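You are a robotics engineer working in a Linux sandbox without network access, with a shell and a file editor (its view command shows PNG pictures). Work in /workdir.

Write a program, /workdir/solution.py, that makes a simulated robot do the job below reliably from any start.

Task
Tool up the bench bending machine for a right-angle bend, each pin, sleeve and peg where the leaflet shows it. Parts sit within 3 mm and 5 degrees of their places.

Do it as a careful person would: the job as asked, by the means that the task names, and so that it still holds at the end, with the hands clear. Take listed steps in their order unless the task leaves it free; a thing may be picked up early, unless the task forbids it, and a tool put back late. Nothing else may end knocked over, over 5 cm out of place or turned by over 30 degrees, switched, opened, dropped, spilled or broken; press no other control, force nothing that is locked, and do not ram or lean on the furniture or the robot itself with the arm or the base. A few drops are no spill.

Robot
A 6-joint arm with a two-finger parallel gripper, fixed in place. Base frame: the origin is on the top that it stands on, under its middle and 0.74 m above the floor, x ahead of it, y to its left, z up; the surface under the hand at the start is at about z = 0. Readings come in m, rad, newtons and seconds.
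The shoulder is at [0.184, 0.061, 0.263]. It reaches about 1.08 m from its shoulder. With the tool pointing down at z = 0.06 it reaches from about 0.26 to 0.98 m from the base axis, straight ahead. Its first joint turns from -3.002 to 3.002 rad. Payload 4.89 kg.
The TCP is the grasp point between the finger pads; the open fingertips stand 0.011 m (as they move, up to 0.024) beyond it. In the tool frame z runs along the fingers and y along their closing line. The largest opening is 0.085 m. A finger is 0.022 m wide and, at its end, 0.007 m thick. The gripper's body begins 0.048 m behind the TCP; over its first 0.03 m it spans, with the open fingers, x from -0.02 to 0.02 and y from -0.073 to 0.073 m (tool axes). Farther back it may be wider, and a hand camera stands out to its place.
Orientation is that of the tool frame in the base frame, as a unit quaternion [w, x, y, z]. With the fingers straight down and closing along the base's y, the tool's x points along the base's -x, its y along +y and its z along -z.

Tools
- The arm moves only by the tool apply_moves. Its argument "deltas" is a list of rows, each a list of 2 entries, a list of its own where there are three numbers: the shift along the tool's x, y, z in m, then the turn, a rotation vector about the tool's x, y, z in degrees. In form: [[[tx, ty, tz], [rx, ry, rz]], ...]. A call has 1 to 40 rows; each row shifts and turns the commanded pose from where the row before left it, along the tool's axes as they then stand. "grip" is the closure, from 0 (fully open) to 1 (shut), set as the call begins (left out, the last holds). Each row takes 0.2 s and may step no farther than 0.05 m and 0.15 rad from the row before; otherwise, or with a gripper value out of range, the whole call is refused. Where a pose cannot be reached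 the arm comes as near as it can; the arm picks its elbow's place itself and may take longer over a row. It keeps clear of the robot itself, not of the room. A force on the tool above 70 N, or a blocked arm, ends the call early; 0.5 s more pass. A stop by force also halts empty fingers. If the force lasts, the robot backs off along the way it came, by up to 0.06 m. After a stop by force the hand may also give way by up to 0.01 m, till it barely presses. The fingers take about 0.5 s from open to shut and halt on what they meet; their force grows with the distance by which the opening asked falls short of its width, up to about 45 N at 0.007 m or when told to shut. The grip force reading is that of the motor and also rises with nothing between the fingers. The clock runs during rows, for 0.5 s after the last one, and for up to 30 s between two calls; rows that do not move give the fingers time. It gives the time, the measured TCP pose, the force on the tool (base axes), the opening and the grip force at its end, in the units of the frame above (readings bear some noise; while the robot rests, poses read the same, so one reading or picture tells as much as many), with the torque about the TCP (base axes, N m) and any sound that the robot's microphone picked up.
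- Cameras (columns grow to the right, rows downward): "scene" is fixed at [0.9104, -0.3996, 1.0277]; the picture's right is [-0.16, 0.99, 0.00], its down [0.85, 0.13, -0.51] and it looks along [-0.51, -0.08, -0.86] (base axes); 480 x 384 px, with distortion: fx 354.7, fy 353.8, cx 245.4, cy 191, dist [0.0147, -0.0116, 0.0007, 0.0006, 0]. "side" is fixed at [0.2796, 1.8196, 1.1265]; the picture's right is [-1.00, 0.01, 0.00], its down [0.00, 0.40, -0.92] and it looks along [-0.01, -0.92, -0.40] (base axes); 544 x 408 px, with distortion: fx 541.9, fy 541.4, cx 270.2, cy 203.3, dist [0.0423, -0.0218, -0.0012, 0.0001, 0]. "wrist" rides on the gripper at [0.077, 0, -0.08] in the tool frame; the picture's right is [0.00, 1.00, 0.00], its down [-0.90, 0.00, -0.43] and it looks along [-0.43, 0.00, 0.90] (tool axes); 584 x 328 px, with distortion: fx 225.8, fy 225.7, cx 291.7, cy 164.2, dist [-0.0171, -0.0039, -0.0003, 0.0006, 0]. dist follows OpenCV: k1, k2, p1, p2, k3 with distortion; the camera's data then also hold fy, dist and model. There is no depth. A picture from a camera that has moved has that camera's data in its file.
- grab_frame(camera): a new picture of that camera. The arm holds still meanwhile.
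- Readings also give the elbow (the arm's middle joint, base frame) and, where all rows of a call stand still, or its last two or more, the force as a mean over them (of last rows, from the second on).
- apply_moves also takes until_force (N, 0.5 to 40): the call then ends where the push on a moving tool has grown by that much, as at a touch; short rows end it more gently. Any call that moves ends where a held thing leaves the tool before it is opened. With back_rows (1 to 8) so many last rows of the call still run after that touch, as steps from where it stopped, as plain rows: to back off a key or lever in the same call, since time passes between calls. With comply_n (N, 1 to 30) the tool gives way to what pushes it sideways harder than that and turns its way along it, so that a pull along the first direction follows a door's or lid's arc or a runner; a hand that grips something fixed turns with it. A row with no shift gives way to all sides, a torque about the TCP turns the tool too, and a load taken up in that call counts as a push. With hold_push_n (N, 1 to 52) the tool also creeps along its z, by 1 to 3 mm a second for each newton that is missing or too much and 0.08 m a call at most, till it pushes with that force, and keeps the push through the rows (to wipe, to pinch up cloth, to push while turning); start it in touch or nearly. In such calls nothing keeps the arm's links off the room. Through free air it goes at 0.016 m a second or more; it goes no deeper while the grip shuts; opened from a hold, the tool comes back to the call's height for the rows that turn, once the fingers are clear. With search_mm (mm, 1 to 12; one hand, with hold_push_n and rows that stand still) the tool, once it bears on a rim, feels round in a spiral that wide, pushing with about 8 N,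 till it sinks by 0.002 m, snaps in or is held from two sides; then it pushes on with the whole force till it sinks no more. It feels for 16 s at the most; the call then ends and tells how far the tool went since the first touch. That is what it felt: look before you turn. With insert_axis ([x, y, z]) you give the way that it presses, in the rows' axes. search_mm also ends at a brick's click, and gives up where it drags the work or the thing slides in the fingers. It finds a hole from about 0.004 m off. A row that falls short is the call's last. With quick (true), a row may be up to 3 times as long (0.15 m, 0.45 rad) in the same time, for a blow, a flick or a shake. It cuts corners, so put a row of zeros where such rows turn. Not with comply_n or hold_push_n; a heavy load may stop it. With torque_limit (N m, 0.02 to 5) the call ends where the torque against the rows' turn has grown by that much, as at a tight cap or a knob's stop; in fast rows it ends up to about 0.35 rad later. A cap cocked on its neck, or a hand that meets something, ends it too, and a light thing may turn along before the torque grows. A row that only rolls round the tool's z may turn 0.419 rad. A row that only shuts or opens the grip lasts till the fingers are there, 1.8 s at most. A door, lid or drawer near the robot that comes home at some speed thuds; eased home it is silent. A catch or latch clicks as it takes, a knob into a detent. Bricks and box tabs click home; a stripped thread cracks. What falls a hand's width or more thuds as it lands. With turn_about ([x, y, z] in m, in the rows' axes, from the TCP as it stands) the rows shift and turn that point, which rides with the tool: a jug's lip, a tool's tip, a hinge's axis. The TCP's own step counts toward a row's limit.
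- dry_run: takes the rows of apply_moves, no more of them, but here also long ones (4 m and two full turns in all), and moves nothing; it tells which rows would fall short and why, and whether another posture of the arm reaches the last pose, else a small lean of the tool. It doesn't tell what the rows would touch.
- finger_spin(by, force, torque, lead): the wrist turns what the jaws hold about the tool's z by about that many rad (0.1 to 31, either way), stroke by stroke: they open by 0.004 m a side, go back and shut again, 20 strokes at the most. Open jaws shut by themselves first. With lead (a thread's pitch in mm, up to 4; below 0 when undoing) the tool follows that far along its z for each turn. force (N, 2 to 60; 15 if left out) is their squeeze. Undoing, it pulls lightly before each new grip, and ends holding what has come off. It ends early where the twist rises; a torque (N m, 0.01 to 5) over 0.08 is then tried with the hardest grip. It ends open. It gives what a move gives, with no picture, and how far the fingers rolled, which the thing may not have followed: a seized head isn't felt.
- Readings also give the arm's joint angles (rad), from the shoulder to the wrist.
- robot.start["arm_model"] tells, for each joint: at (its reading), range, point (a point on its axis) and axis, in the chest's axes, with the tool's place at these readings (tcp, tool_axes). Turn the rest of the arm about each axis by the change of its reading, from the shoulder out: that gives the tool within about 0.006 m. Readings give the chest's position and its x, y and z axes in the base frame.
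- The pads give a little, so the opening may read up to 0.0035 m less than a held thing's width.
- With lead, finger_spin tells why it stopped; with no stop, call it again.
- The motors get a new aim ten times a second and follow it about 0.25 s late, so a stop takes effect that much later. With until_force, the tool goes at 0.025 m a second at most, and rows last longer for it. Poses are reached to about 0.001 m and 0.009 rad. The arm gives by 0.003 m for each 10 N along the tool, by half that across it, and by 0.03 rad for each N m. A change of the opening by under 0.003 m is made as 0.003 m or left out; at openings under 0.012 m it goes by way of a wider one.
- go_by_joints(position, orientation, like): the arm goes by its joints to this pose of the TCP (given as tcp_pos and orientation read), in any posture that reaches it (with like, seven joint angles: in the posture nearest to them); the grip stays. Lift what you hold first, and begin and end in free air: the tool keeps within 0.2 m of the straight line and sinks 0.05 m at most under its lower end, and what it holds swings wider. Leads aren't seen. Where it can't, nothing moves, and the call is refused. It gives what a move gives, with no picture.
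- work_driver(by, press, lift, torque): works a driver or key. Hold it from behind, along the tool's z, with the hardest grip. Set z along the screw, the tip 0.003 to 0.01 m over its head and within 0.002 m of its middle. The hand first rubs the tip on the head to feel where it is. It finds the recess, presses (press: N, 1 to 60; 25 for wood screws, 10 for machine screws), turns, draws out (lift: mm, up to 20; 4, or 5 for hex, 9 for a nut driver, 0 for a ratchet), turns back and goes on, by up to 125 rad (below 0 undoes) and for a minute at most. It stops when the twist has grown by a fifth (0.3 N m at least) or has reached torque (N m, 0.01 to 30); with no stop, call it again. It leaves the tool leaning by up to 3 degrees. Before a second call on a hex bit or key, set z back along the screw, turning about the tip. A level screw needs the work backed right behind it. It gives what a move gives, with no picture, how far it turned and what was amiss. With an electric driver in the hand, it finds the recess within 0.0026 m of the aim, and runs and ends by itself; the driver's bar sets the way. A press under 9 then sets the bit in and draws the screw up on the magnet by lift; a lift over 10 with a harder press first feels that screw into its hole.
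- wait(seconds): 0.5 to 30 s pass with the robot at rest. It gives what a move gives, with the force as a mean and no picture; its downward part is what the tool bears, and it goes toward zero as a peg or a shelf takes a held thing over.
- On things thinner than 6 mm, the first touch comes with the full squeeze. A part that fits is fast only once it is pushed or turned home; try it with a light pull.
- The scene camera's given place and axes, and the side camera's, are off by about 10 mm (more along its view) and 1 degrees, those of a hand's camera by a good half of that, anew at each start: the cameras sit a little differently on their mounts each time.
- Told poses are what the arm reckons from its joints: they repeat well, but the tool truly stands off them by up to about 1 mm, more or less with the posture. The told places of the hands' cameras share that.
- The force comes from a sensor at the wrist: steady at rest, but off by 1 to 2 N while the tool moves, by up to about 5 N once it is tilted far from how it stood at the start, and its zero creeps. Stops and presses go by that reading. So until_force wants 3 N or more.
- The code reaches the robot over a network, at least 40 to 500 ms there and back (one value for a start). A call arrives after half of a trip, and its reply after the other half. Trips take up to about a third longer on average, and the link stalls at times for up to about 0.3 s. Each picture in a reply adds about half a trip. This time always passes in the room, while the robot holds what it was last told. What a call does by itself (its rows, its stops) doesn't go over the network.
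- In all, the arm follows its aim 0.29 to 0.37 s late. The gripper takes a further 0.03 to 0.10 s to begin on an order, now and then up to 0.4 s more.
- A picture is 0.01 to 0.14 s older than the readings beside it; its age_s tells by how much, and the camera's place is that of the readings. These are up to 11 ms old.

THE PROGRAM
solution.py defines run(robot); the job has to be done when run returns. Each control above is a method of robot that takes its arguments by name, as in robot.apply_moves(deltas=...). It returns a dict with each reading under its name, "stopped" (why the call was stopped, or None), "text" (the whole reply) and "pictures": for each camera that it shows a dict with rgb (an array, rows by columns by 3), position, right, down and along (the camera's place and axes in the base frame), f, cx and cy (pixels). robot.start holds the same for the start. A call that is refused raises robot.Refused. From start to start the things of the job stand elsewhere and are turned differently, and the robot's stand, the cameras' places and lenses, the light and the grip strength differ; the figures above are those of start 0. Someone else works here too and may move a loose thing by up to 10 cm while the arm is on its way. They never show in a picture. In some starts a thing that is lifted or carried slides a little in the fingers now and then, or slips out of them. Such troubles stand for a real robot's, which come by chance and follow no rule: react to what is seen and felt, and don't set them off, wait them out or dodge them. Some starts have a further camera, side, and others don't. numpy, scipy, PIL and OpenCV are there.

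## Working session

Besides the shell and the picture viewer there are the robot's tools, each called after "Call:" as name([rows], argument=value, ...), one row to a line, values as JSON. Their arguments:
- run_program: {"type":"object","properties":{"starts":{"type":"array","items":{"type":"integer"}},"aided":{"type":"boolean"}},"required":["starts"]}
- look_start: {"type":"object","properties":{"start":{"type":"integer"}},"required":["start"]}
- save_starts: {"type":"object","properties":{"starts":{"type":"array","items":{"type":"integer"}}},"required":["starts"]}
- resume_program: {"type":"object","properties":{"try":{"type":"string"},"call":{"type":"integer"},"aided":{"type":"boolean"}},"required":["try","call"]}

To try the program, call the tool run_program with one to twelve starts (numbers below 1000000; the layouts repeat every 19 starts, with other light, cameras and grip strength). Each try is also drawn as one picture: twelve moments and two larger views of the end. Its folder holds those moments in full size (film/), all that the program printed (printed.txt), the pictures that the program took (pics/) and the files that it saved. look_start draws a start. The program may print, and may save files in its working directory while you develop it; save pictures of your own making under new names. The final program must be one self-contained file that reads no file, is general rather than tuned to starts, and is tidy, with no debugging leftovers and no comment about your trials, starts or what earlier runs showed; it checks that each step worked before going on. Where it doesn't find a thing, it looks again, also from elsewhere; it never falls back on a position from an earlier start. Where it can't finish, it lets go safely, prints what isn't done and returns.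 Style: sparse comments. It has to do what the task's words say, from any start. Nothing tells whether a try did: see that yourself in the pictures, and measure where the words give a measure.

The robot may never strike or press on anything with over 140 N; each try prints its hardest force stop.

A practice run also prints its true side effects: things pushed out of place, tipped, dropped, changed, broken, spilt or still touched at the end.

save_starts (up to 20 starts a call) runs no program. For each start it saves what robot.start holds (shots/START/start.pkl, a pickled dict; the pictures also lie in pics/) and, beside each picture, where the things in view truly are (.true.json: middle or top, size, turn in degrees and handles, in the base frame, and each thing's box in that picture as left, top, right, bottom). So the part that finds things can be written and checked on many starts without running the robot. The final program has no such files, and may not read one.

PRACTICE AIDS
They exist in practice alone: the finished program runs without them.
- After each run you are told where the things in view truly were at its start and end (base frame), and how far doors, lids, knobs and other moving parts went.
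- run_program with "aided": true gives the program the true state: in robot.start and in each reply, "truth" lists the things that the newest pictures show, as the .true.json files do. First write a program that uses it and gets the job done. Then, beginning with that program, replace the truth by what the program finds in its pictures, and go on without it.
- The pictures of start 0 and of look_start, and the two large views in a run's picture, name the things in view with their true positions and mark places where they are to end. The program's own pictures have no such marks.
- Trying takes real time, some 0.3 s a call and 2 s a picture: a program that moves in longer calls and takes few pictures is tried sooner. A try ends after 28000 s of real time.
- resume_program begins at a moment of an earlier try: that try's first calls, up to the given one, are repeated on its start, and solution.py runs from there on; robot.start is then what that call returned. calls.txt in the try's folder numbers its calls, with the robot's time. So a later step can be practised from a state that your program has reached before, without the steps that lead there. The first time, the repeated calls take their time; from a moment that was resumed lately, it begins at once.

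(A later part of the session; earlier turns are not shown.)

```bash
cd /workdir && cat src/40_parts.py
```

```text
# ---------------------------------------------------------------- finding things

WOOD = Tint((0.37, -0.14, 0), (0.04, 0.04, 0.5), 0)
PAPER = Tint((0.16, 0.13, 0.45), (0.05, 0.06, 0.35), 1)
BARE = Tint((0, 0, 0), (0.035, 0.04, 1), 0)


def bench_grid(machine, step):
    (x0, y0), (x1, y1) = BENCH
    return machine.world(planar(np.arange(x0, x1, step), np.arange(y0, y1, step)[:, None], 0))


def bench_tint(views, machine):
    spots = bench_grid(machine, 0.02).reshape(-1, 3)
    local = np.abs(machine.local(spots)[:, :2] + (0, 0.07))
    spots = spots[np.any(local > 0.23, 1) & np.all(local < (0.45, 0.27), 1) & (plate_gap(spots) > 0.08)]
    return np.median(np.vstack([view.sample(view.tints, spots)[view.shows(view.project(spots))] for view in views]), 0)


def outline(kind, centres, axes, eye, count):
    """Strokes along the rims and flanks of parts: points, directions, which face the eye, which are rims."""
    along = np.einsum('ni,ni->n', eye - centres, axes)[:, None]
    off = eye - centres - along * axes + 1e-9
    out, toward = norm(off)[:, None], unit(off)
    rows = []
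    for low, high, radius in kind.stack:
        flank, fillet = np.arccos(np.minimum(radius / out, 1)), kind.fillet * (high - low > 0.01) * min(radius / 0.007, 1)
        angles = np.linspace(0, 2 * np.pi, round(count * np.sqrt(radius / 0.02)), endpoint=False)[None] + 0.1
        for end, sign in ((low, -1), (high, 1)):
            flat, steep = out * np.cos(angles) - radius, (along - end) * sign
            slope = np.where(flat * steep < 0, np.arctan2(np.abs(flat), np.abs(steep)), np.pi / 4)
            if kind is not PEG:
                slope = np.pi / 2 * ((steep > 0) | (slope > np.pi / 4))
            rows.append((radius - fillet * (1 - np.cos(slope)), angles, end - sign * fillet * (1 - np.sin(slope)),
                         1, (flat > 0) | (steep > 0.2 * out)))
            if kind.bore:
                rows.append((kind.bore, angles[:, ::2], end, 1, steep > 0.4 * out))
        heights = np.linspace(low, high, 3 + int(count * (high - low) / 0.12))[None, 1:-1]
        rows += [(radius, side * flank, heights, 0, out > radius) for side in (1, -1)]
    radius, angle, height, rim, seen = (np.hstack(column) for column in zip(*[np.broadcast_arrays(*row) for row in rows]))
    cos, sin = np.cos(angle), np.sin(angle)
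    for low, high, wider in kind.stack[1:]:
        share = np.clip((low - height) / (along - height), 0, 1)
        behind = np.hypot(radius * cos * (1 - share) + out * share, radius * sin * (1 - share)) < wider - 0.0005
        seen &= ~(behind & (height < low + 1e-6) & (along > low))
    basis = np.stack([toward, np.cross(axes, toward), axes], 1)
    points = centres[:, None] + planar(radius * cos, radius * sin, height) @ basis
    return points, planar(-sin * rim, cos * rim, 1 - rim) @ basis, seen, rim


def skin(kind, centres, axes, eye):
    """Points of parts that show their colour."""
    low, high, radius = kind.stack[-1]
    if not kind.bore:
        return centres[:, None] + np.linspace(low + 0.004, high - 0.004, 4)[:, None] * axes[:, None]
    toward = unit(np.cross(axes, eye - centres + 1e-9))
    ring = np.stack([toward, -toward, np.cross(toward, axes), np.cross(axes, toward)], 1) * (radius + kind.bore) / 2
    end = np.clip(np.einsum('ni,ni->n', unit(eye - centres), axes) * 3, -1, 1) * (high - 0.002)
    return (centres + end[:, None] * axes)[:, None] + ring


def resting_poses(kind, spots, leaning, floor):
    """Ways for a part to stand, lie or lean over the spots: centres and axes."""
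    half, radius = kind.stack[-1][1:]
    axes = [UP] + [-UP] * (kind is PEG)
    for slope in (0, 0.4, 0.9, -0.6)[:1 + leaning * (2 + (kind is PEG))]:
        headings = np.arange(0, 6.28 if slope or kind is PEG else 3.14, np.pi / (12 if kind is PIN and not slope else 6))
        axes += list(planar(np.cos(headings) * np.cos(slope), np.sin(headings) * np.cos(slope), np.sin(slope)))
    axes, spots = np.tile(axes, (len(spots), 1)), np.repeat(spots, len(axes), 0)
    line = np.linspace(-half, half, 5)[:, None] * axes[:, None]
    ground = floor(spots[:, None] + 0.9 * line * (axes[:, None, 2:] != 0))
    centres = spots + ((ground - line[..., 2]).max(1) + radius * norm(axes[:, :2]))[:, None] * UP
    upright = np.abs(axes[:, 2]) > 0.99
    propped = upright | (axes[:, 2] == 0) | (np.ptp(ground, axis=1) > 0.008) | (kind is PEG)
    sunk = upright & (ground[:, 2] > (0.1 if kind.bore else 0.02))
    return (np.vstack([centres[propped], centres[sunk] - (0.048 if kind.bore else 0.025) * UP]),
            np.vstack([axes[propped], axes[sunk]]))


def climb(score, start, spread, rng, rounds, count):
    """Random search that narrows in on the best scoring values."""
    best, shape = np.array(start, float), np.diag(np.square(spread))
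    for _ in range(rounds):
        tries = best + np.r_[[0 * best], rng.normal(size=(count, len(best))) @ np.linalg.cholesky(shape).T]
        elite = tries[np.argsort(-score(tries))[:count // 8]]
        weights = 0.7 ** np.arange(len(elite))
        best = np.average(elite, 0, weights)
        shape = 0.25 * shape + 0.75 * (elite - best).T * weights @ (elite - best) / weights.sum()
    return best


class Finder:
    """Matches shapes and colours in a few pictures, leaving out what known things hide."""

    def __init__(self, views, world, bench):
        self.views, self.world, self.rng = views, world, np.random.default_rng(0)
        self.colours, self.edges = [], []
        for view in views:
            size = view.size // 3
            depth = world.march(view.p, view.rays(size)).reshape(size[::-1]).astype(np.float32)
            depth = cv2.resize(depth, view.size.tolist()) * view.usable
            self.colours.append(np.dstack([view.tints - np.float32(bench), depth]))
            self.edges.append([np.dstack([field, depth]) for field in view.edges])

    def colour(self, points_for, tint):
        """Likeness at the points, averaged over the pictures that show them, and how many do."""
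        total, count = 0, 0
        for view, image in zip(self.views, self.colours):
            points = points_for(view.p)
            pixels = view.project(points)
            values = pick_pixels(image, pixels)
            like = 1 / (1 + (norm((values[..., :3] - tint.middle) / tint.spread) / 2) ** 4)
            like = np.maximum(like, tint.glare * (pick_pixels(view.rgb, pixels)[..., 1] > 232))
            shown = norm(points - view.p) < values[..., 3] + 0.005
            total, count = total + shown * like, count + shown
        return total / (count + 0.05), count

    def strokes(self, strokes_for, centres, sharp, margin=0.6):
        """How well outlines lie on edges, from 0 to 1; their rims have to fit as well as the rest."""
        sums, full = np.zeros((4, len(centres))), np.full(len(centres), 1e-9)
        for view, fields in zip(self.views, self.edges):
            k = np.flatnonzero(np.all(np.abs(view.project(centres) / view.size - 0.5) < margin, 1))
            points, directions, seen, rim = strokes_for(k, view.p)
            local, pointing = (points - view.p) @ view.axes, directions @ view.axes
            dx, dy = np.moveaxis(pointing[..., :2] * local[..., 2:] - local[..., :2] * pointing[..., 2:], -1, 0)
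            values, far, length = pick_pixels(fields[sharp], view.lens(local)), norm(local), np.hypot(dx, dy) + 1e-9
            weight = seen * length / (far + 0.05) ** 3
            full[k] = np.maximum(full[k], weight.sum(1))
            weight *= far < values[..., 2] + 0.005
            fit = weight * (values[..., 0] * (dy * dy - dx * dx) - values[..., 1] * 2 * dx * dy) / length ** 2
            sums[:, k] += fit.sum(1), weight.sum(1), (fit * rim).sum(1), (weight * rim).sum(1)
        whole, rims = sums[0] / (sums[1] + 0.25 * full), sums[2] / (sums[3] + 0.12 * full)
        return np.minimum(whole, 0.3 * whole + 0.8 * rims)

    def shape(self, kind, centres, axes, sharp=1, count=24):
        return self.strokes(lambda k, eye: outline(kind, centres[k], axes[k], eye, count), centres, sharp)

    def hue(self, kind, centres, axes):
        like, count = self.colour(lambda eye: skin(kind, centres, axes, eye), kind.tint)
        return (like * count).sum(1) / (count.sum(1) + 0.01)

    def vacant(self, kind, centres):
        gaps = [part.gap(centres) for part in self.world.parts if not (kind.bore and part.kind is PIN)]
        return np.min(gaps + [np.ones(len(centres))], 0) > 0.005

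    def merit(self, part):
        args = part.kind, part.centre[None], part.axis[None]
        return float((self.shape(*args) * np.sqrt(self.hue(*args)) * self.vacant(*args[:2]))[0])

    def fit(self, part, shifts, turns=()):
        """The part, shifted and turned by about the given vectors until its outline fits best."""
        shifts, turns = np.reshape(shifts, (-1, 3)), np.reshape(turns, (-1, 3))

        def posed(x):
            return part.centre + x[:, :len(shifts)] @ shifts, unit(part.axis + np.cross(x[:, len(shifts):] @ turns, part.axis))

        x = np.zeros(len(shifts) + len(turns))
        for sharp, spread in ((0, 1), (1, 0.25)):
            x = climb(lambda x: self.shape(part.kind, *posed(x), sharp, 16 + 12 * sharp) - 0.004 * norm(x) ** 2,
                      x, spread + 0 * x, self.rng, 3 + len(x), 16 * len(x) + 16)
        centres, axes = posed(x[None])
        return Part(part.kind, centres[0], axes[0])

    def refit(self, part):
        """Fits a part in space, and sets it square if it plainly stands or lies on something."""
        side = unit(np.cross(part.axis, [0.02, 0.01, 1]))
        part = self.fit(part, 0.003 * np.eye(3), 0.12 * np.array([side, np.cross(side, part.axis)]))
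        level = abs(part.axis[2]) < 0.5
        axis = unit(part.axis * ([1, 1, 0] if level else UP))
        floors = [0]
        for top, holes, gap in ((HOLDER[1][2], (0.004, 0.006), self.world.holder_gap), (TOP, (TOP - HOLE_DEPTH, TOP - 0.022), self.world.machine_gap)):
            if gap(part.centre * [1, 1, 0] + 0.02 * UP) < 0.003:
                floors += [top] + list(holes) * (not level and not part.kind.bore)
        options = [(0.9 * self.merit(part), part)]
        for off in np.array(floors) + (part.radius if level else part.half) - part.centre[2]:
            if axis @ part.axis > 0.96 and abs(off) < 0.006:
                plain = self.fit(Part(part.kind, part.centre + off * UP, axis), 0.002 * np.eye(3)[:2], [0.06 * UP] * int(level))
                options.append((self.merit(plain), plain))
        return best_of(options)

    def seek(self, kind, anywhere, near, distance, mirages=()):
        """The likeliest part of a kind near a place, on the bench or else anywhere: (merit, part)."""
        world, step = self.world, 0.004
        spots = bench_grid(world.machine, step)
        floor = np.float32(world.height(spots))
        half, radius = kind.stack[-1][1:]
        cores = [spots + (floor + height)[..., None] * UP for height in (0.01, min(2 * half - 0.008, 0.04))]
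        bare, count = np.min([self.colour(lambda eye: core, BARE) for core in cores], 0)
        like = np.max([self.colour(lambda eye: core, kind.tint)[0] for core in cores], 0)
        good = cv2.dilate(like * (bare < 0.7) * (count > 0), np.ones((1, 1) if kind is PIN else (7, 7))) > 0.3
        good &= (floor < (0.125 if anywhere else 0.035)) & (norm((spots - near)[..., :2]) < distance) & (plate_gap(spots) > 0)
        if world.leaflet:
            good &= world.leaflet_gap(spots) > 0
        centres, axes = resting_poses(kind, spots[good], anywhere,
                                      lambda at: pick_pixels(floor, (world.machine.local(at)[..., :2] - BENCH[0]) / step))
        scores = np.sqrt(self.hue(kind, centres, axes)) * self.vacant(kind, centres)
        for mirage in mirages:
            scores *= (mirage.kind is not kind) | (norm(centres - mirage.centre) > 0.02) | (np.abs(axes @ mirage.axis) < 0.8)
        centres, axes, scores, found = centres[scores > 0.55], axes[scores > 0.55], scores[scores > 0.55], []
        for first in range(0, len(scores), 2000):
            chunk = slice(first, first + 2000)
            scores[chunk] *= self.shape(kind, centres[chunk], axes[chunk], 0, 10)
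        enough = max(0.7 * scores.max(initial=0), 0.1)
        while len(found) < 4 and scores.max(initial=0) > enough:
            k = np.argmax(scores)
            found.append(self.refit(Part(kind, centres[k], axes[k])))
            scores[(norm(centres - centres[k]) < 0.025) & (axes @ axes[k] > 0.6)] = -1
        return best_of(found)

    def in_hand(self, part, ahead, doubt):
        """A held part as it is seen: where it was gripped, slid down, or, less likely, slid aside."""
        def shifted(shifts):
            centres = part.centre + shifts.reshape(-1, 3)
            args = part.kind, centres, np.tile(part.axis, (len(centres), 1))
            return Part(part.kind, centres[np.argmax(self.shape(*args, 0) * np.sqrt(self.hue(*args)))], part.axis)

        drops = np.arange(-0.032, 0.002, 0.001)[:, None] * UP
        options = [(1, self.fit(part, 0.0004 * ahead)), (0.92, self.fit(shifted(drops), 0.001 * UP)),
                   (0.95 if doubt else 0.68, self.fit(shifted(drops + np.arange(-15, 16)[:, None, None] * 0.0015 * ahead),
                                                      [0.001 * ahead, 0.001 * UP]))]
        return best_of([(0.08, part)] + [(odds * self.merit(seen), seen) for odds, seen in options])[1]

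    def shows(self, part):
        _, count = self.colour(lambda eye: skin(part.kind, part.centre[None], part.axis[None], eye), part.kind.tint)
        return np.mean(count > 0) > 0.7

    def misses(self, part):
        """Whether the pictures show the place of a part, and nothing of it there."""
        return self.shows(part) and self.merit(self.fit(part, 0.002 * np.eye(3)[:2])) < 0.1

    def frame(self, start, corners, spread=0.004):
        """Fits the closed line through the corners to edges: (merit, frame)."""
        ends = np.roll(corners, 1, 0)
        line, ways = string_of(corners, ends, 14)[:, 1:-1].reshape(-1, 3), np.repeat(unit(ends - corners), 12, 0)

        def score(x, sharp):
            points, directions = placed(x, line), placed(x * [0, 0, 1], ways)
            return self.strokes(lambda k, eye: (points[k], directions[k], 1, 1), points[:, 0], sharp, np.inf)

        best = climb(lambda x: score(x, 0), start, (spread, spread, 0.04), self.rng, 6, 160)
        best = climb(lambda x: score(x, 1), best, (0.001, 0.001, 0.01), self.rng, 5, 60)
        return score(best[None], 1)[0], Frame(*best)

    def patches(self, poses, inner, outer, tint, count):
        """Yields poses in which a tint covers the inner points and not the outer ones."""
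        def share(points):
            like, shown = self.colour(lambda eye: points, tint)
            return ((like - 0.4) * (shown > 0)).mean(1)

        def score(x):
            return share(placed(x, inner)) - share(placed(x, outer))

        scores = np.concatenate([score(chunk) for chunk in np.array_split(poses, 20)])
        for _ in range(count):
            start = poses[np.argmax(scores)]
            scores[norm((poses - start) * [1, 1, 0.2]) < 0.05] = -1
            best = climb(score, start, (0.015, 0.015, 0.1), self.rng, 7, 80)
            if score(best[None])[0] > 0.25:
                yield best

    def holder(self):
        spots = bench_grid(self.world.machine, 0.01).reshape(-1, 3)
        spots = spots[self.colour(lambda eye: spots + HOLDER[1][2] * UP, WOOD)[0] > 0.4]
        if len(spots) < 20:
            return best_of([])
        top = np.array([(-1, -1, 1), (1, -1, 1), (1, 1, 1), (-1, 1, 1)]) * HOLDER[1]
        ring = string_of(top, np.roll(top, 1, 0), 5)[:, 1:].reshape(-1, 3)
        poses = self.patches(np.vstack([spots + yaw * UP for yaw in np.arange(6) * np.pi / 12]),
                             np.vstack([ring * [k, k, 1] for k in (0.3, 0.85)]), ring * [1.3, 1.3, 1], WOOD, 2)
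        return best_of([self.frame(pose + yaw * UP, top) for pose in poses for yaw in (0, np.pi / 2)])

    def leaflet(self):
        def face(x, slope):
            return planar(x, np.multiply(slope, 0.5), np.multiply(slope, 0.866)).reshape(-1, 3)

        machine, rows = self.world.machine, [[0.01], [0.05], [0.1], [0.15], [0.22]]
        spots = bench_grid(machine, 0.025).reshape(-1, 3)
        poses = np.vstack([spots + (machine.yaw + yaw) * UP for yaw in np.arange(-3, 4) * 0.2])
        outer = np.vstack([face([-0.235, -0.22, 0.22, 0.235], rows), planar(np.linspace(-0.2, 0.2, 8), -0.012, 0)])
        poses = self.patches(poses, face([-0.203, -0.19, -0.1, 0, 0.1, 0.19, 0.203], rows), outer, PAPER, 6)
        corners = face([-0.21, 0.21, 0.21, -0.21], [0.002, 0.002, 0.297, 0.297])
        return best_of([self.frame(pose, corners, 0.007) for pose in poses])


def best_of(options):
    return max(options, key=lambda option: option[0], default=(0, None))


def placed(poses, points):
    """The points as they lie in each of the frames (x, y, yaw)."""
    return points @ np.swapaxes(rot(Z, poses[:, 2]), 1, 2) + (poses * [1, 1, 0])[:, None]
```

```bash
cd /workdir && cat src/50_robot.py src/60_job.py
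```

```text
# ---------------------------------------------------------------- driving the robot

STILL = [[0, 0, 0], [0, 0, 0]]


class Arm:
    """Keeps track of the commanded pose, from which the rows of a move count."""

    def __init__(self, robot):
        self.robot = robot
        self.read(robot.start)
        self.aim = self.p, self.axes

    def read(self, reply):
        w, x, y, z = reply['orientation']
        self.p, self.axes = np.array(reply['tcp_pos'], float), Rotation.from_quat([x, y, z, w]).as_matrix()
        self.q = np.delete(np.array(reply['joint angles'], float), 2)
        self.opening, self.force = float(reply['opening']), np.array(reply['contact_force'], float)
        self.stopped, self.text = reply['stopped'], reply['text']

    def move(self, rows, **options):
        try:
            self.read(self.robot.apply_moves(deltas=rows, **options))
        except self.robot.Refused as refusal:
            raise Trouble('a move was refused: %s' % refusal)

    def rows(self, poses, step, swing):
        rows, (p, axes) = [], self.aim
        for next_p, next_axes in poses:
            rotvec = turn_between(axes, next_axes)
            count = int(max(norm(next_p - p) / step, norm(rotvec) / swing)) + 1
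            for k in range(count):
                shift = (axes @ turn(rotvec * k / count)).T @ (next_p - p) / count
                rows.append([shift.tolist(), np.degrees(rotvec / count).tolist()])
            p, axes = next_p, next_axes
        return rows

    def follow(self, poses, step=0.045, swing=0.14, **options):
        """Runs through the poses; False if the arm stopped or fell short."""
        rows = self.rows(poses, step, swing)
        for first in range(0, len(rows), 40):
            self.move(rows[first:first + 40], **options)
            if self.stopped or 'out of reach' in self.text:
                self.aim = self.p, self.axes
                return False
        self.aim = poses[-1]
        if norm(self.p - self.aim[0]) > 0.0025 or norm(turn_between(self.axes, self.aim[1])) > 0.015:
            self.aim = self.p, self.axes
        return True

    def line(self, p, axes=None, step=0.02, **options):
        return self.follow([(np.array(p, float), self.aim[1] if axes is None else axes)], step, 0.08, **options)

    def settle(self, p, axes, point):
        """Nudges the aim until a point that rides with the tool is where the pose would put it."""
        for _ in range(3):
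            miss = p + axes @ point - self.p - self.axes @ point
            if norm(miss) < 0.0004 or not self.line(self.aim[0] + 0.7 * miss):
                break

    def grip(self, width):
        self.move([STILL], grip=float(np.clip(1 - width / OPEN, 0, 1)))

    def rest(self):
        self.move([STILL])

    def press(self, force, **options):
        """Pushes straight down, whichever way the hand leans."""
        self.move([STILL] * 8, hold_push_n=force, insert_axis=(-self.axes[2]).tolist(), **options)
        self.aim = self.p, self.axes

    def swing(self, q):
        p, axes = forward(q)
        x, y, z, w = Rotation.from_matrix(axes).as_quat().tolist()
        try:
            self.read(self.robot.go_by_joints(position=p.tolist(), orientation=[w, x, y, z], like=np.insert(q, 2, 0).tolist()))
        except self.robot.Refused:
            return False
        self.aim = (p, axes) if norm(self.p - p) < 0.0025 else (self.p, self.axes)
        if self.stopped:
            raise Trouble('stopped on the way: %s' % self.stopped)
        return self.q[4] * q[4] > 0


def poses_along(a, b, step=0.04, swing=0.12):
    """Tool poses on the straight way between two postures, one to a row, easing in and out."""
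    q = np.linspace(a, b, 60)
    p, axes = forward(q)
    turns = Rotation.from_matrix(np.swapaxes(axes[:-1], 1, 2) @ axes[1:]).magnitude()
    effort = np.r_[0, np.cumsum(np.max([norm(np.diff(p, axis=0)) / step, turns / swing,
                                        np.abs(np.diff(q, axis=0)).max(1) / 0.16], 0))]
    paces = np.r_[0.4, np.ones(int(effort[-1])), 0.4]
    share = np.interp(np.cumsum(paces) / paces.sum() * effort[-1], effort, np.linspace(0, 1, 60))
    return list(zip(*forward(a + share[:, None] * (b - a))))


# ---------------------------------------------------------------- the job

# The leaflet's steps. A slot's height is that of the part's middle; depth is how far it goes in or over.
Slot = namedtuple('Slot', 'step kind name place height depth')
SETUP = [Slot(0, PIN, 'in the centre of the turntable', (0, 0), 0.081, 0.030),
         Slot(0, PIN, 'front right in the turntable', (0.058, -0.058), 0.081, 0.030),
         Slot(0, PIN, 'in the left rail', (-0.138, -0.058), 0.081, 0.030),
         Slot(1, STOP, 'on the pin in the left rail', (-0.138, -0.058), 0.091, 0.048),
         Slot(1, ROLLER, 'on the front right pin', (0.058, -0.058), 0.087, 0.048),
         Slot(1, FORMER, 'on the centre pin', (0, 0), 0.087, 0.048),
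         Slot(2, PEG, 'in the 90 degree hole', (0, 0.114), 0.074, 0.022)]
KINDS = (FORMER, PEG, STOP, ROLLER, PIN)
SURE, LIKELY = 0.3, 0.17


class Pilot:
    """Moves the hand about the bench without touching anything, and takes pictures."""

    def __init__(self, robot):
        self.robot, self.arm, self.rng = robot, Arm(robot), np.random.default_rng(0)
        self.world, self.held, self.mount = None, None, np.zeros(6)
        self.eye = View(robot.start['pictures']['wrist'])
        self.eye.mask_hand(OPEN)

    def posture(self):
        q = inverse(*self.arm.aim, self.arm.q[4] < 0)
        return self.arm.q if np.isnan(q[0]) else q

    def route(self, start, goal, margin=0.015):
        """A free path that stays above the loose parts, except near its ends."""
        def room(q):
            height = lowest(*forward(q), self.arm.opening, self.held) - HEADROOM
            return np.c_[self.world.clearance(q, self.arm.opening, self.held), margin + height / 4]

        first, last = room(np.array([start, goal])) - 0.001

        def free(q):
            need = np.minimum(first + 0.04 * norm(q - start)[:, None], last + 0.04 * norm(q - goal)[:, None])
            return np.all(room(q) >= np.minimum(need, margin), 1) & (np.sin(q[:, 4]) * np.sign(goal[4]) > 0.24)

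        return find_path(start, goal, free, self.rng)

    def travel(self, goal):
        if goal[4] * self.arm.q[4] < 0:
            self.flip_wrist(goal)
        for _ in range(3):
            path = self.route(self.posture(), goal)
            if path is None:
                self.rise(0.04)
            elif self.arm.follow([pose for a, b in zip(path, path[1:]) for pose in poses_along(a, b)]):
                return
            elif self.arm.stopped:
                raise Trouble('stopped on the way: %s' % self.arm.stopped)
        raise Trouble('no way there')

    def flip_wrist(self, goal):
        """Takes the wrist through its stretched posture, high up and clear of everything."""
        here = self.posture()
        middle = (here + goal) / 2
        options = np.clip(middle + self.rng.normal(0, [0.4, 0.3, 0.3, 0.4, 0, 0.3], (300, 6)), LOW, HIGH)
        sweeps = np.repeat(options[:, None], 5, 1)
        sweeps[..., 4] = np.linspace(0.35, -0.35, 5) * np.sign(here[4])
        postures = sweeps.reshape(-1, 6)
        good = self.world.clearance(postures, self.arm.opening, self.held) > 0.06
        good &= (mast_gap(postures) > 0.03) & (forward(postures)[0][:, 2] > 0.3)
        for sweep in sorted(sweeps[good.reshape(-1, 5).all(1)], key=lambda sweep: norm(sweep[2] - middle))[:3]:
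            self.travel(sweep[0])
            if self.arm.swing(sweep[-1]):
                return
        raise Trouble('the wrist would not turn over')

    def rise(self, height):
        """Goes straight up, as far as that is no tighter than where the hand is."""
        p, axes = self.arm.aim
        steps = p + np.linspace(0, height, 9)[:, None] * UP
        room = self.world.clearance(inverse(steps, np.tile(axes, (9, 1, 1)), self.arm.q[4] < 0), self.arm.opening, self.held)
        reached = np.argmin(np.r_[room > min(max(room[0], -0.02) - 0.001, 0.002), False])
        if reached > 1:
            self.arm.line(steps[reached - 1], until_force=20)

    def open_to(self, width):
        if abs(width - self.arm.opening) > 0.003:
            if self.world.clearance(self.posture(), width)[0] < 0.004:
                self.rise(0.05)
            self.arm.grip(width)

    def snap(self):
        view = View(self.robot.grab_frame(camera='wrist')['pictures']['wrist'])
        view.mount(self.mount)
        view.mask_hand(self.arm.opening)
        view.mask_arm(self.arm.q)
        return view

    def viewpoints(self, aims, distances, count):
        """Free postures from which the hand camera looks at one of the aims, with the camera's place and axes."""
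        rng = self.rng
        axes = tool_axes(rng.uniform(-np.pi, np.pi, count), rng.uniform(-0.6, 0.6, count), rng.uniform(-0.35, 0.35, count))
        sight = apply(axes, unit(CAMERA_AXES[:, 2] - 0.15 * CAMERA_AXES[:, 1]))
        eyes = aims[rng.integers(len(aims), size=count)] - sight * rng.uniform(*distances, (count, 1))
        p = eyes - apply(axes, CAMERA_PLACE)
        q = inverse(p, axes, self.arm.q[4] < 0)
        facing = np.arctan2(*(self.world.machine.origin - AXIS)[1::-1])
        good = (np.abs(np.abs(q[:, 4]) - np.pi / 2) < 0.9) & (np.abs(q[:, 0] - facing) < 1.7) & (q[:, 0] > -2.2)
        good &= lowest(p, axes, OPEN) > HEADROOM + 0.01
        good[good] = self.world.clearance(q[good], OPEN) > 0.02
        return q[good], eyes[good], axes[good] @ CAMERA_AXES

    def in_sight(self, q, eye, axes, points, skip):
        seen = self.eye.shows(self.eye.lens((points - eye) @ axes)) & (unit(eye - points)[:, 2] > 0.35)
        rays = string_of(points[seen] + 0.012 * unit(eye - points[seen]), eye + 0 * points[seen], 16)[:, :-2]
        centres, radii = body_balls(q)
        seen[seen] = (self.world.gap(rays, skip).min(1) > -0.003) & (rod_gap(centres, eye, points[seen, None]) > radii).all(1)
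        return seen

    def look_at(self, spots, distances, count, need=1.0, skip=None):
        """Pictures that between them show the spots from several sides."""
        self.open_to(OPEN)
        q, eyes, axes = (each[:200] for each in self.viewpoints(spots, distances, 2500))
        if not len(q):
            return []
        rays = eyes[:, None] - spots
        seen = np.array([self.in_sight(*option, spots, skip) for option in zip(q, eyes, axes)]) & (norm(rays) < 1.3 * distances[1])
        seen = seen * np.clip((unit(rays)[..., 2] - 0.25) / 0.4, 0, 1) ** 2
        worth, postures, views = seen * need / norm(rays) * np.exp(-0.1 * norm(q - self.arm.q))[:, None], [], []
        for _ in range(count):
            k = np.argmax(worth.sum(1))
            postures.append(q[k])
            worth *= 1 - seen[k] * (0.6 + 0.4 * np.exp(-(norm(unit(rays) - unit(rays[k])) / 0.4) ** 2))
            worth *= np.minimum(norm((axes - axes[k]).reshape(-1, 9)) / 2 + norm(eyes - eyes[k]), 1)[:, None]
        while postures:
            goal = postures.pop(np.argmin(norm((np.array(postures) - self.arm.q) * [2, 1, 1, 1, 1, 0.7])))
            try:
                self.travel(goal)
            except Trouble:
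                continue
            views.append(self.snap())
        return views


class Surveyor(Pilot):
    """Finds the machine and keeps track of the things around it."""

    def __init__(self, robot):
        super().__init__(robot)
        self.sightings, self.bench = [], None

    def finder(self, views, without=None):
        return Finder(views, self.world.without(without), self.bench)

    def learn(self, views):
        """Improves the machine's place and the camera's mount from the holes in the pictures."""
        for view in views:
            view.mount(self.mount)
            found = sight_holes(view, self.world.machine, HOLES)
            if len(found) >= 4:
                self.sightings.append((view, *map(np.array, zip(*found))))
                self.world.machine, self.mount = calibrate(self.sightings, self.world.machine, self.mount)
        for view in views:
            view.mount(self.mount)

    def confirm_machine(self, guess):
        self.world, self.sightings, self.mount = World(guess), [], np.zeros(6)
        for view in self.look_at(guess.world(planar([-0.15, 0.15], [[-0.12], [0.12]], TOP).reshape(-1, 3)), (0.36, 0.46), 1):
            _, frame = match_machine(view, guess.origin, 0.35, 0.003, np.radians(np.arange(0, 360, 3)))
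            score, frame = match_machine(view, frame.origin, 0.22, 0.0015, frame.yaw + np.radians(np.arange(-3, 3.1, 0.5)))
            if score > 0.35:
                self.world.machine = frame
                self.learn([view])
        return self.sightings and len(self.sightings[0][1]) >= 7

    def find_machine(self):
        arm = self.arm
        arm.line(arm.p + UP * max(0.33 - arm.p[2], 0.005), step=0.04, grip=0.0)
        views = [View(picture) for picture in self.robot.start['pictures'].values()]
        bearing = np.arctan2(*(arm.p - AXIS)[1::-1])
        for aside in (0, 0.6, -0.6, 1.2, -1.2, None):
            guesses = [match_machine(view, (0.1, 0), 1.1, 0.004, np.radians(np.arange(0, 360, 3))) for view in views]
            for score, guess in sorted(guesses, key=lambda guess: -guess[0]):
                if score > 0.38 and self.confirm_machine(guess):
                    return
            if aside is not None:
                self.world = World(Frame(*(AXIS + rot(Z, bearing)[:, 0])[:2], bearing - np.pi / 2))
                q = inverse(rot(Z, bearing + aside) @ [0.45, 0, 0.12] + AXIS, tool_axes(bearing + aside + np.pi, 0.4))
                if self.world.clearance(q, OPEN)[0] > 0:
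                    self.travel(q)
                views = [self.snap()]
        raise Trouble('the machine is nowhere to be seen')

    def study_machine(self, distances, count):
        views = self.look_at(self.world.machine.world(planar(HOLES[:, 0], HOLES[:, 1], TOP)), distances, count)
        self.learn(views)
        return views

    def scan(self, near, distance, count):
        """Pictures of the bench around a place."""
        spots = bench_grid(self.world.machine, min(distance / 6, 0.05)).reshape(-1, 3)
        spots = spots[norm((spots - near)[:, :2]) < distance]
        spots[:, 2] = self.world.height(spots) + 0.015
        spots = spots[spots[:, 2] < 0.1]
        need = 1 + 2 * (norm((spots - near)[:, :2]) < 0.6 * distance)
        return self.look_at(spots, (0.36, 0.5) if distance > 0.25 else (0.25, 0.35), count, need)

    def survey(self):
        world = self.world
        views = self.study_machine((0.3, 0.4), 2)
        for _ in range(3):
            more = self.scan(world.machine.origin, 0.75, 9)
            views += more
            self.learn(more)
            for view in views:
                view.mount(self.mount)
            self.bench = bench_tint(views, world.machine)
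            if not world.leaflet:
                merit, leaflet = self.finder(views).leaflet()
                world.leaflet = leaflet if merit > SURE else None
            self.find_holder(views)
            if world.leaflet and world.holder:
                break
        world.ceiling = 0.085
        for kind in self.missing():
            merit, part = self.finder(views).seek(kind, False, world.machine.origin, 1)
            if merit > LIKELY:
                world.parts.append(part)
                if merit < SURE or abs(part.axis[2]) not in (0, 1):
                    self.examine(part)
        world.ceiling = 0
        self.study_machine((0.17, 0.25), 3)
        self.search(world.machine.origin, [0.75] * 2)

    def find_holder(self, views):
        known, self.world.holder = self.world.holder, None
        merit, holder = self.finder(views).holder()
        self.world.holder = holder if merit > 0.4 else known

    def missing(self):
        return [kind for kind in KINDS
                for _ in range(sum(slot.kind is kind for slot in SETUP) - sum(part.kind is kind for part in self.world.parts))]

    def examine(self, part):
        """Looks closely at a part from three sides; returns it as it is found there, or None."""
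        line = part.centre + np.linspace(-0.5, 1, 4)[:, None] * part.half * part.axis
        line = line[line[:, 2] >= np.minimum(self.world.without(part).height(line), line[:, 2].max())]
        finder = self.finder(self.look_at(line, (0.17, 0.27), 3, skip=part), part)
        self.world.parts.remove(part)
        if not finder.views:
            return None
        merit, found = best_of([finder.refit(part), finder.seek(part.kind, True, part.centre, 0.05)])
        if merit > (LIKELY if part.kind is PEG else 0.2):
            self.world.parts.append(found)
            return found

    def forget_moved(self, views):
        """Forgets the parts that are no longer at their places, and returns them."""
        gone = [part for part in self.world.parts
                if any(view.shows(view.project(part.centre)) for view in views) and not self.slot_of(part)
                and self.finder(views, part).misses(part)]
        self.world.parts = [part for part in self.world.parts if part not in gone]
        return gone

    def search(self, near, distances=(0.17, 0.35, 0.75)):
        """Looks for missing parts in widening circles."""
        mirages = []
        for distance in distances:
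            if not self.missing():
                return
            views = self.scan(near, distance, 3 + int(distance * 8))
            if not views:
                continue
            self.find_holder(views)
            self.forget_moved(views)
            for kind in self.missing():
                finder = self.finder(views)
                merit, part = finder.seek(kind, False, near, distance + 0.15, mirages)
                if merit < SURE:
                    merit, part = best_of([(merit, part), finder.seek(kind, True, near, distance + 0.15, mirages)])
                if merit > LIKELY:
                    self.world.parts.append(part)
                    if not self.examine(part):
                        mirages.append(part)

    def goal(self, slot):
        return Part(slot.kind, self.world.machine.world([*slot.place, slot.height]))

    def slot_of(self, part):
        for slot in SETUP:
            off = part.centre - self.goal(slot).centre
            if slot.kind is part.kind and norm(off[:2]) < 0.003 and abs(off[2]) < 0.0025 and abs(part.axis[2]) > 0.997:
                return slot

    def loose(self, kind):
        return [part for part in self.world.parts if part.kind is kind and not self.slot_of(part)]


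class Job(Surveyor):
    def holding(self):
        return abs(self.arm.opening + 0.0005 - self.held.span) < 0.0035

    def approach(self, part, grasp):
        """Goes to the start of a grasp and looks again; returns the part as seen there, or None if things have moved."""
        self.open_to(grasp.width)
        self.travel(grasp.entry)
        view = self.snap()
        finder = self.finder([view], part)
        if self.forget_moved([view]):
            return None
        if not finder.shows(part):
            return part
        return finder.fit(part, 0.002 * np.eye(3)[:2], [] if part.upright() else [0.05 * UP])

    def pick(self, part, grasp):
        arm = self.arm
        p, axes = grasp.way[-1]
        if not arm.follow(grasp.way[1:], 0.02, until_force=6):
            arm.follow(grasp.way[:1], 0.02, until_force=20)
            raise Trouble('something is in the way of the fingers')
        arm.settle(p, axes, grasp.held.centre)
        self.held = part.seen_from(arm.p, arm.axes).clamped(grasp.held.span)
        self.held.axis *= np.sign(self.held.axis @ grasp.held.axis)
        arm.grip(0)
        gripped = self.holding()
        if not gripped or not arm.follow(grasp.way[1::-1], 0.02, until_force=35) and self.holding():
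            self.held = None
            arm.grip(grasp.width)
            arm.follow(grasp.way[:1], 0.02, until_force=20)
            raise Trouble('it does not come free' if gripped else 'the fingers missed')
        self.world.parts.remove(part)
        if arm.stopped:
            raise Trouble('it slipped out of the fingers')

    def check_grip(self, doubt):
        """Sees how the part sits between the pads."""
        if not self.holding():
            raise Trouble('it slipped out of the fingers')
        p, axes = self.arm.p, self.arm.axes
        seen = self.finder([self.snap()]).in_hand(self.held.moved(p, axes), np.cross(axes[:, 1], UP), doubt)
        self.held.centre = seen.seen_from(p, axes).centre

    def lower(self, place, depth):
        """Lowers the held part on to or into its place; returns whether it is there or far enough in."""
        arm, (seat, axes) = self.arm, place.way[-1]
        above = seat + (depth + 0.006) * UP
        if arm.line(above, axes, until_force=6):
            arm.settle(above, axes, self.held.centre - self.held.half * self.held.axis)
            arm.line(arm.aim[0] - (depth + (0.006 if place.short else 0.008)) * UP, until_force=7)
        if not depth:
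            return arm.p[2] - seat[2] < 0.03
        for force, options in ((10, {'search_mm': 5}), (30, {})):
            left = arm.p[2] - seat[2]
            if self.holding() and left > 0.003 and left < depth + (0.008 if options else -0.005):
                arm.press(force, **options)
        return arm.p[2] - seat[2] < depth / 2

    def put(self, goal, place, depth):
        arm = self.arm
        for attempt in range(2):
            self.travel(place.entry)
            self.check_grip(attempt > 0)
            options = places(self.world, self.held, goal, depth, place.entry)
            if not options:
                break
            place = min(options, key=lambda option: norm(turn_between(option.way[0][1], place.way[0][1])))
            if norm(turn_between(arm.axes, place.way[0][1])) > 0.05:
                self.travel(place.entry)
            there = self.lower(place, depth)
            if not self.holding():
                raise Trouble('it slipped out of the fingers')
            if there:
                left = self.held.moved(*place.way[-1])
                arm.grip(place.width)
                self.held = None
                self.world.parts.append(Part(goal.kind, goal.centre, left.axis * ([1, 1, 0] if not goal.upright() else UP)))
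                arm.line(arm.aim[0] * [1, 1, 0] + (place.way[0][0][2] + 0.015) * UP)
                return self.world.parts[-1]
            arm.line(arm.aim[0] * [1, 1, 0] + place.way[0][0][2] * UP, until_force=40)
        raise Trouble('it would not go in')

    def set_down(self):
        """Puts the held part on a free spot of the bench."""
        held = self.held
        for spot, (axis, height) in itertools.product(free_spots(self.world, held.moved(*self.arm.aim)), stances(held)):
            goal = Part(held.kind, spot + height * UP, axis)
            for place in places(self.world, held, goal, 0, self.posture())[:1]:
                return self.put(goal, place, 0)
        raise Trouble('there is nowhere to put it')

    def press_home(self, part):
        """Pushes a part that stands in its hole down with the shut fingertips; returns by how much it stays proud."""
        yaw, lean, flip = map(np.ravel, np.meshgrid(np.arange(24) * np.pi / 12, np.radians([-20, -10, 0, 10, 20]), [False, True]))
        axes = tool_axes(yaw, lean)
        top = part.centre + part.half * UP
        p = top - tip_reach(0) * axes[..., 2] + 0.011 * np.abs(np.sin(lean))[:, None] * UP
        ways = np.stack([p + 0.035 * UP, p], 1)
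        q = inverse(ways[:, 0], axes, flip)
        cost = strain(q) + 3 * np.abs(lean) + 0.1 * norm(q - self.arm.q)
        cost[way_clearance(self.world, ways, axes, flip, 0, part) < 0.004] = np.inf
        if np.isinf(cost.min()):
            raise Trouble('the fingertips cannot get at it')
        k = np.argmin(cost)
        self.open_to(0)
        self.travel(q[k])
        self.arm.line(p[k] - 0.002 * UP, until_force=7)
        self.arm.press(48)
        proud = self.arm.p[2] - p[k, 2]
        self.arm.line(self.arm.p + 0.04 * UP)
        return proud

    def in_hole(self, part, slot):
        off = part.centre - self.goal(slot).centre
        return not part.kind.bore and part.axis[2] > 0.98 and norm(off[:2]) < 0.005 and off[2] < slot.depth - 0.004

    def verify(self, part):
        """Checks a part that was just put down, more closely if the first look leaves a doubt."""
        finder = self.finder([self.snap()], part)
        seen = finder.fit(part, 0.002 * np.eye(3), [] if part.upright() else [0.05 * UP])
        if not finder.shows(part) or finder.merit(seen) < LIKELY or norm(seen.centre - part.centre) > 0.0025:
            self.examine(part)

    def advance(self, slot, tries):
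        """One step towards filling a slot; each try that failed before leads to another grasp."""
        world, goal = self.world, self.goal(slot)
        loose = self.loose(slot.kind)
        for part in loose:
            if self.in_hole(part, slot) and tries % 3 < 2:
                self.press_home(part)
                self.examine(part)
                raise Trouble('it stood proud')
        loose.sort(key=lambda part: -world.gap(part.centre[None] + 0.03 * UP, part)[0] - (part.centre[2] > 0.06))
        for part in loose[tries // 2 % max(len(loose), 1):] + loose:
            steps = list(itertools.islice(plan_steps(world, part, goal, slot.depth, self.rng), 1 + tries))
            if steps:
                break
        else:
            raise Trouble('it cannot be taken' if loose else 'it was not found')
        stop, grasp, place = steps[-1]
        seen = self.approach(part, grasp)
        if not seen:
            return
        shift, spin = seen.centre - part.centre, rot(Z, np.arcsin(np.cross(part.axis, seen.axis)[2]))
        part.centre, part.axis = seen.centre, seen.axis
        if norm(shift) > 0.004 or spin[0, 0] < 0.995:
            return
        way = [(part.centre + spin @ (p + shift - part.centre), spin @ axes) for p, axes in grasp.way]
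        self.arm.follow(way[:1], 0.02)
        try:
            self.pick(part, grasp._replace(way=way))
        except Trouble:
            if not self.held:
                self.examine(part)
            raise
        part = self.put(stop, place, slot.depth if stop is goal else 0)
        if stop is goal and slot.kind is PEG and abs(self.press_home(part)) > 0.002:
            self.examine(part)
        else:
            self.verify(part)

    def let_go(self):
        """Ends with empty fingers; what they still hold is put on the bench."""
        for _ in range(3):
            if self.held:
                self.arm.rest()
            if self.held and self.holding():
                try:
                    self.rise(0.05)
                    self.verify(self.set_down())
                except Trouble as trouble:
                    print('Putting a part down: %s' % trouble)
        if self.held:
            if self.holding():
                self.arm.line(self.arm.p * [1, 1, 0], until_force=6)
            self.held = None
            self.arm.grip(min(self.arm.opening + 0.02, OPEN))
            self.rise(0.1)

    def open_slots(self):
        filled = [self.slot_of(part) for part in self.world.parts]
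        return [slot for slot in SETUP if slot not in filled]

    def inspect(self):
        """Looks over what sits on the machine; what is not in its place counts as loose again."""
        seated = [part for part in self.world.parts if self.slot_of(part) and part.kind is not PIN]
        views = seated and self.look_at(np.array([part.centre + (part.half + 0.002) * UP for part in seated]), (0.2, 0.3), 3)
        for part in seated if views else ():
            finder = self.finder(views, part)
            seen = finder.fit(part, 0.002 * np.eye(3))
            if finder.merit(seen) < LIKELY or not self.slot_of(seen):
                self.examine(part)

    def fill(self, slot):
        failures, searches = 0, 0
        for _ in range(20):
            if slot not in self.open_slots() or failures > 11 or searches > 2:
                return
            missing = len(self.missing())
            try:
                self.advance(slot, failures)
            except Trouble as trouble:
                print('The %s %s: %s' % (slot.kind.name, slot.name, trouble))
                failures += 1
            near = self.arm.p
            self.let_go()
            if len(self.missing()) > missing or slot in self.open_slots() and not self.loose(slot.kind):
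                self.search(near)
                searches += not self.loose(slot.kind)

    def work(self):
        self.find_machine()
        self.survey()
        for _ in range(2):
            for slot in SETUP:
                if not any(other.place == slot.place and other.step < slot.step for other in self.open_slots()):
                    self.fill(slot)
            self.inspect()
            if not self.open_slots():
                return


def run(robot):
    job = Job(robot)
    try:
        job.work()
    except Trouble as trouble:
        print('Stopped: %s' % trouble)
    for slot in job.open_slots() if job.world else SETUP:
        print('Not done: %s %s' % (slot.kind.name, slot.name))
```

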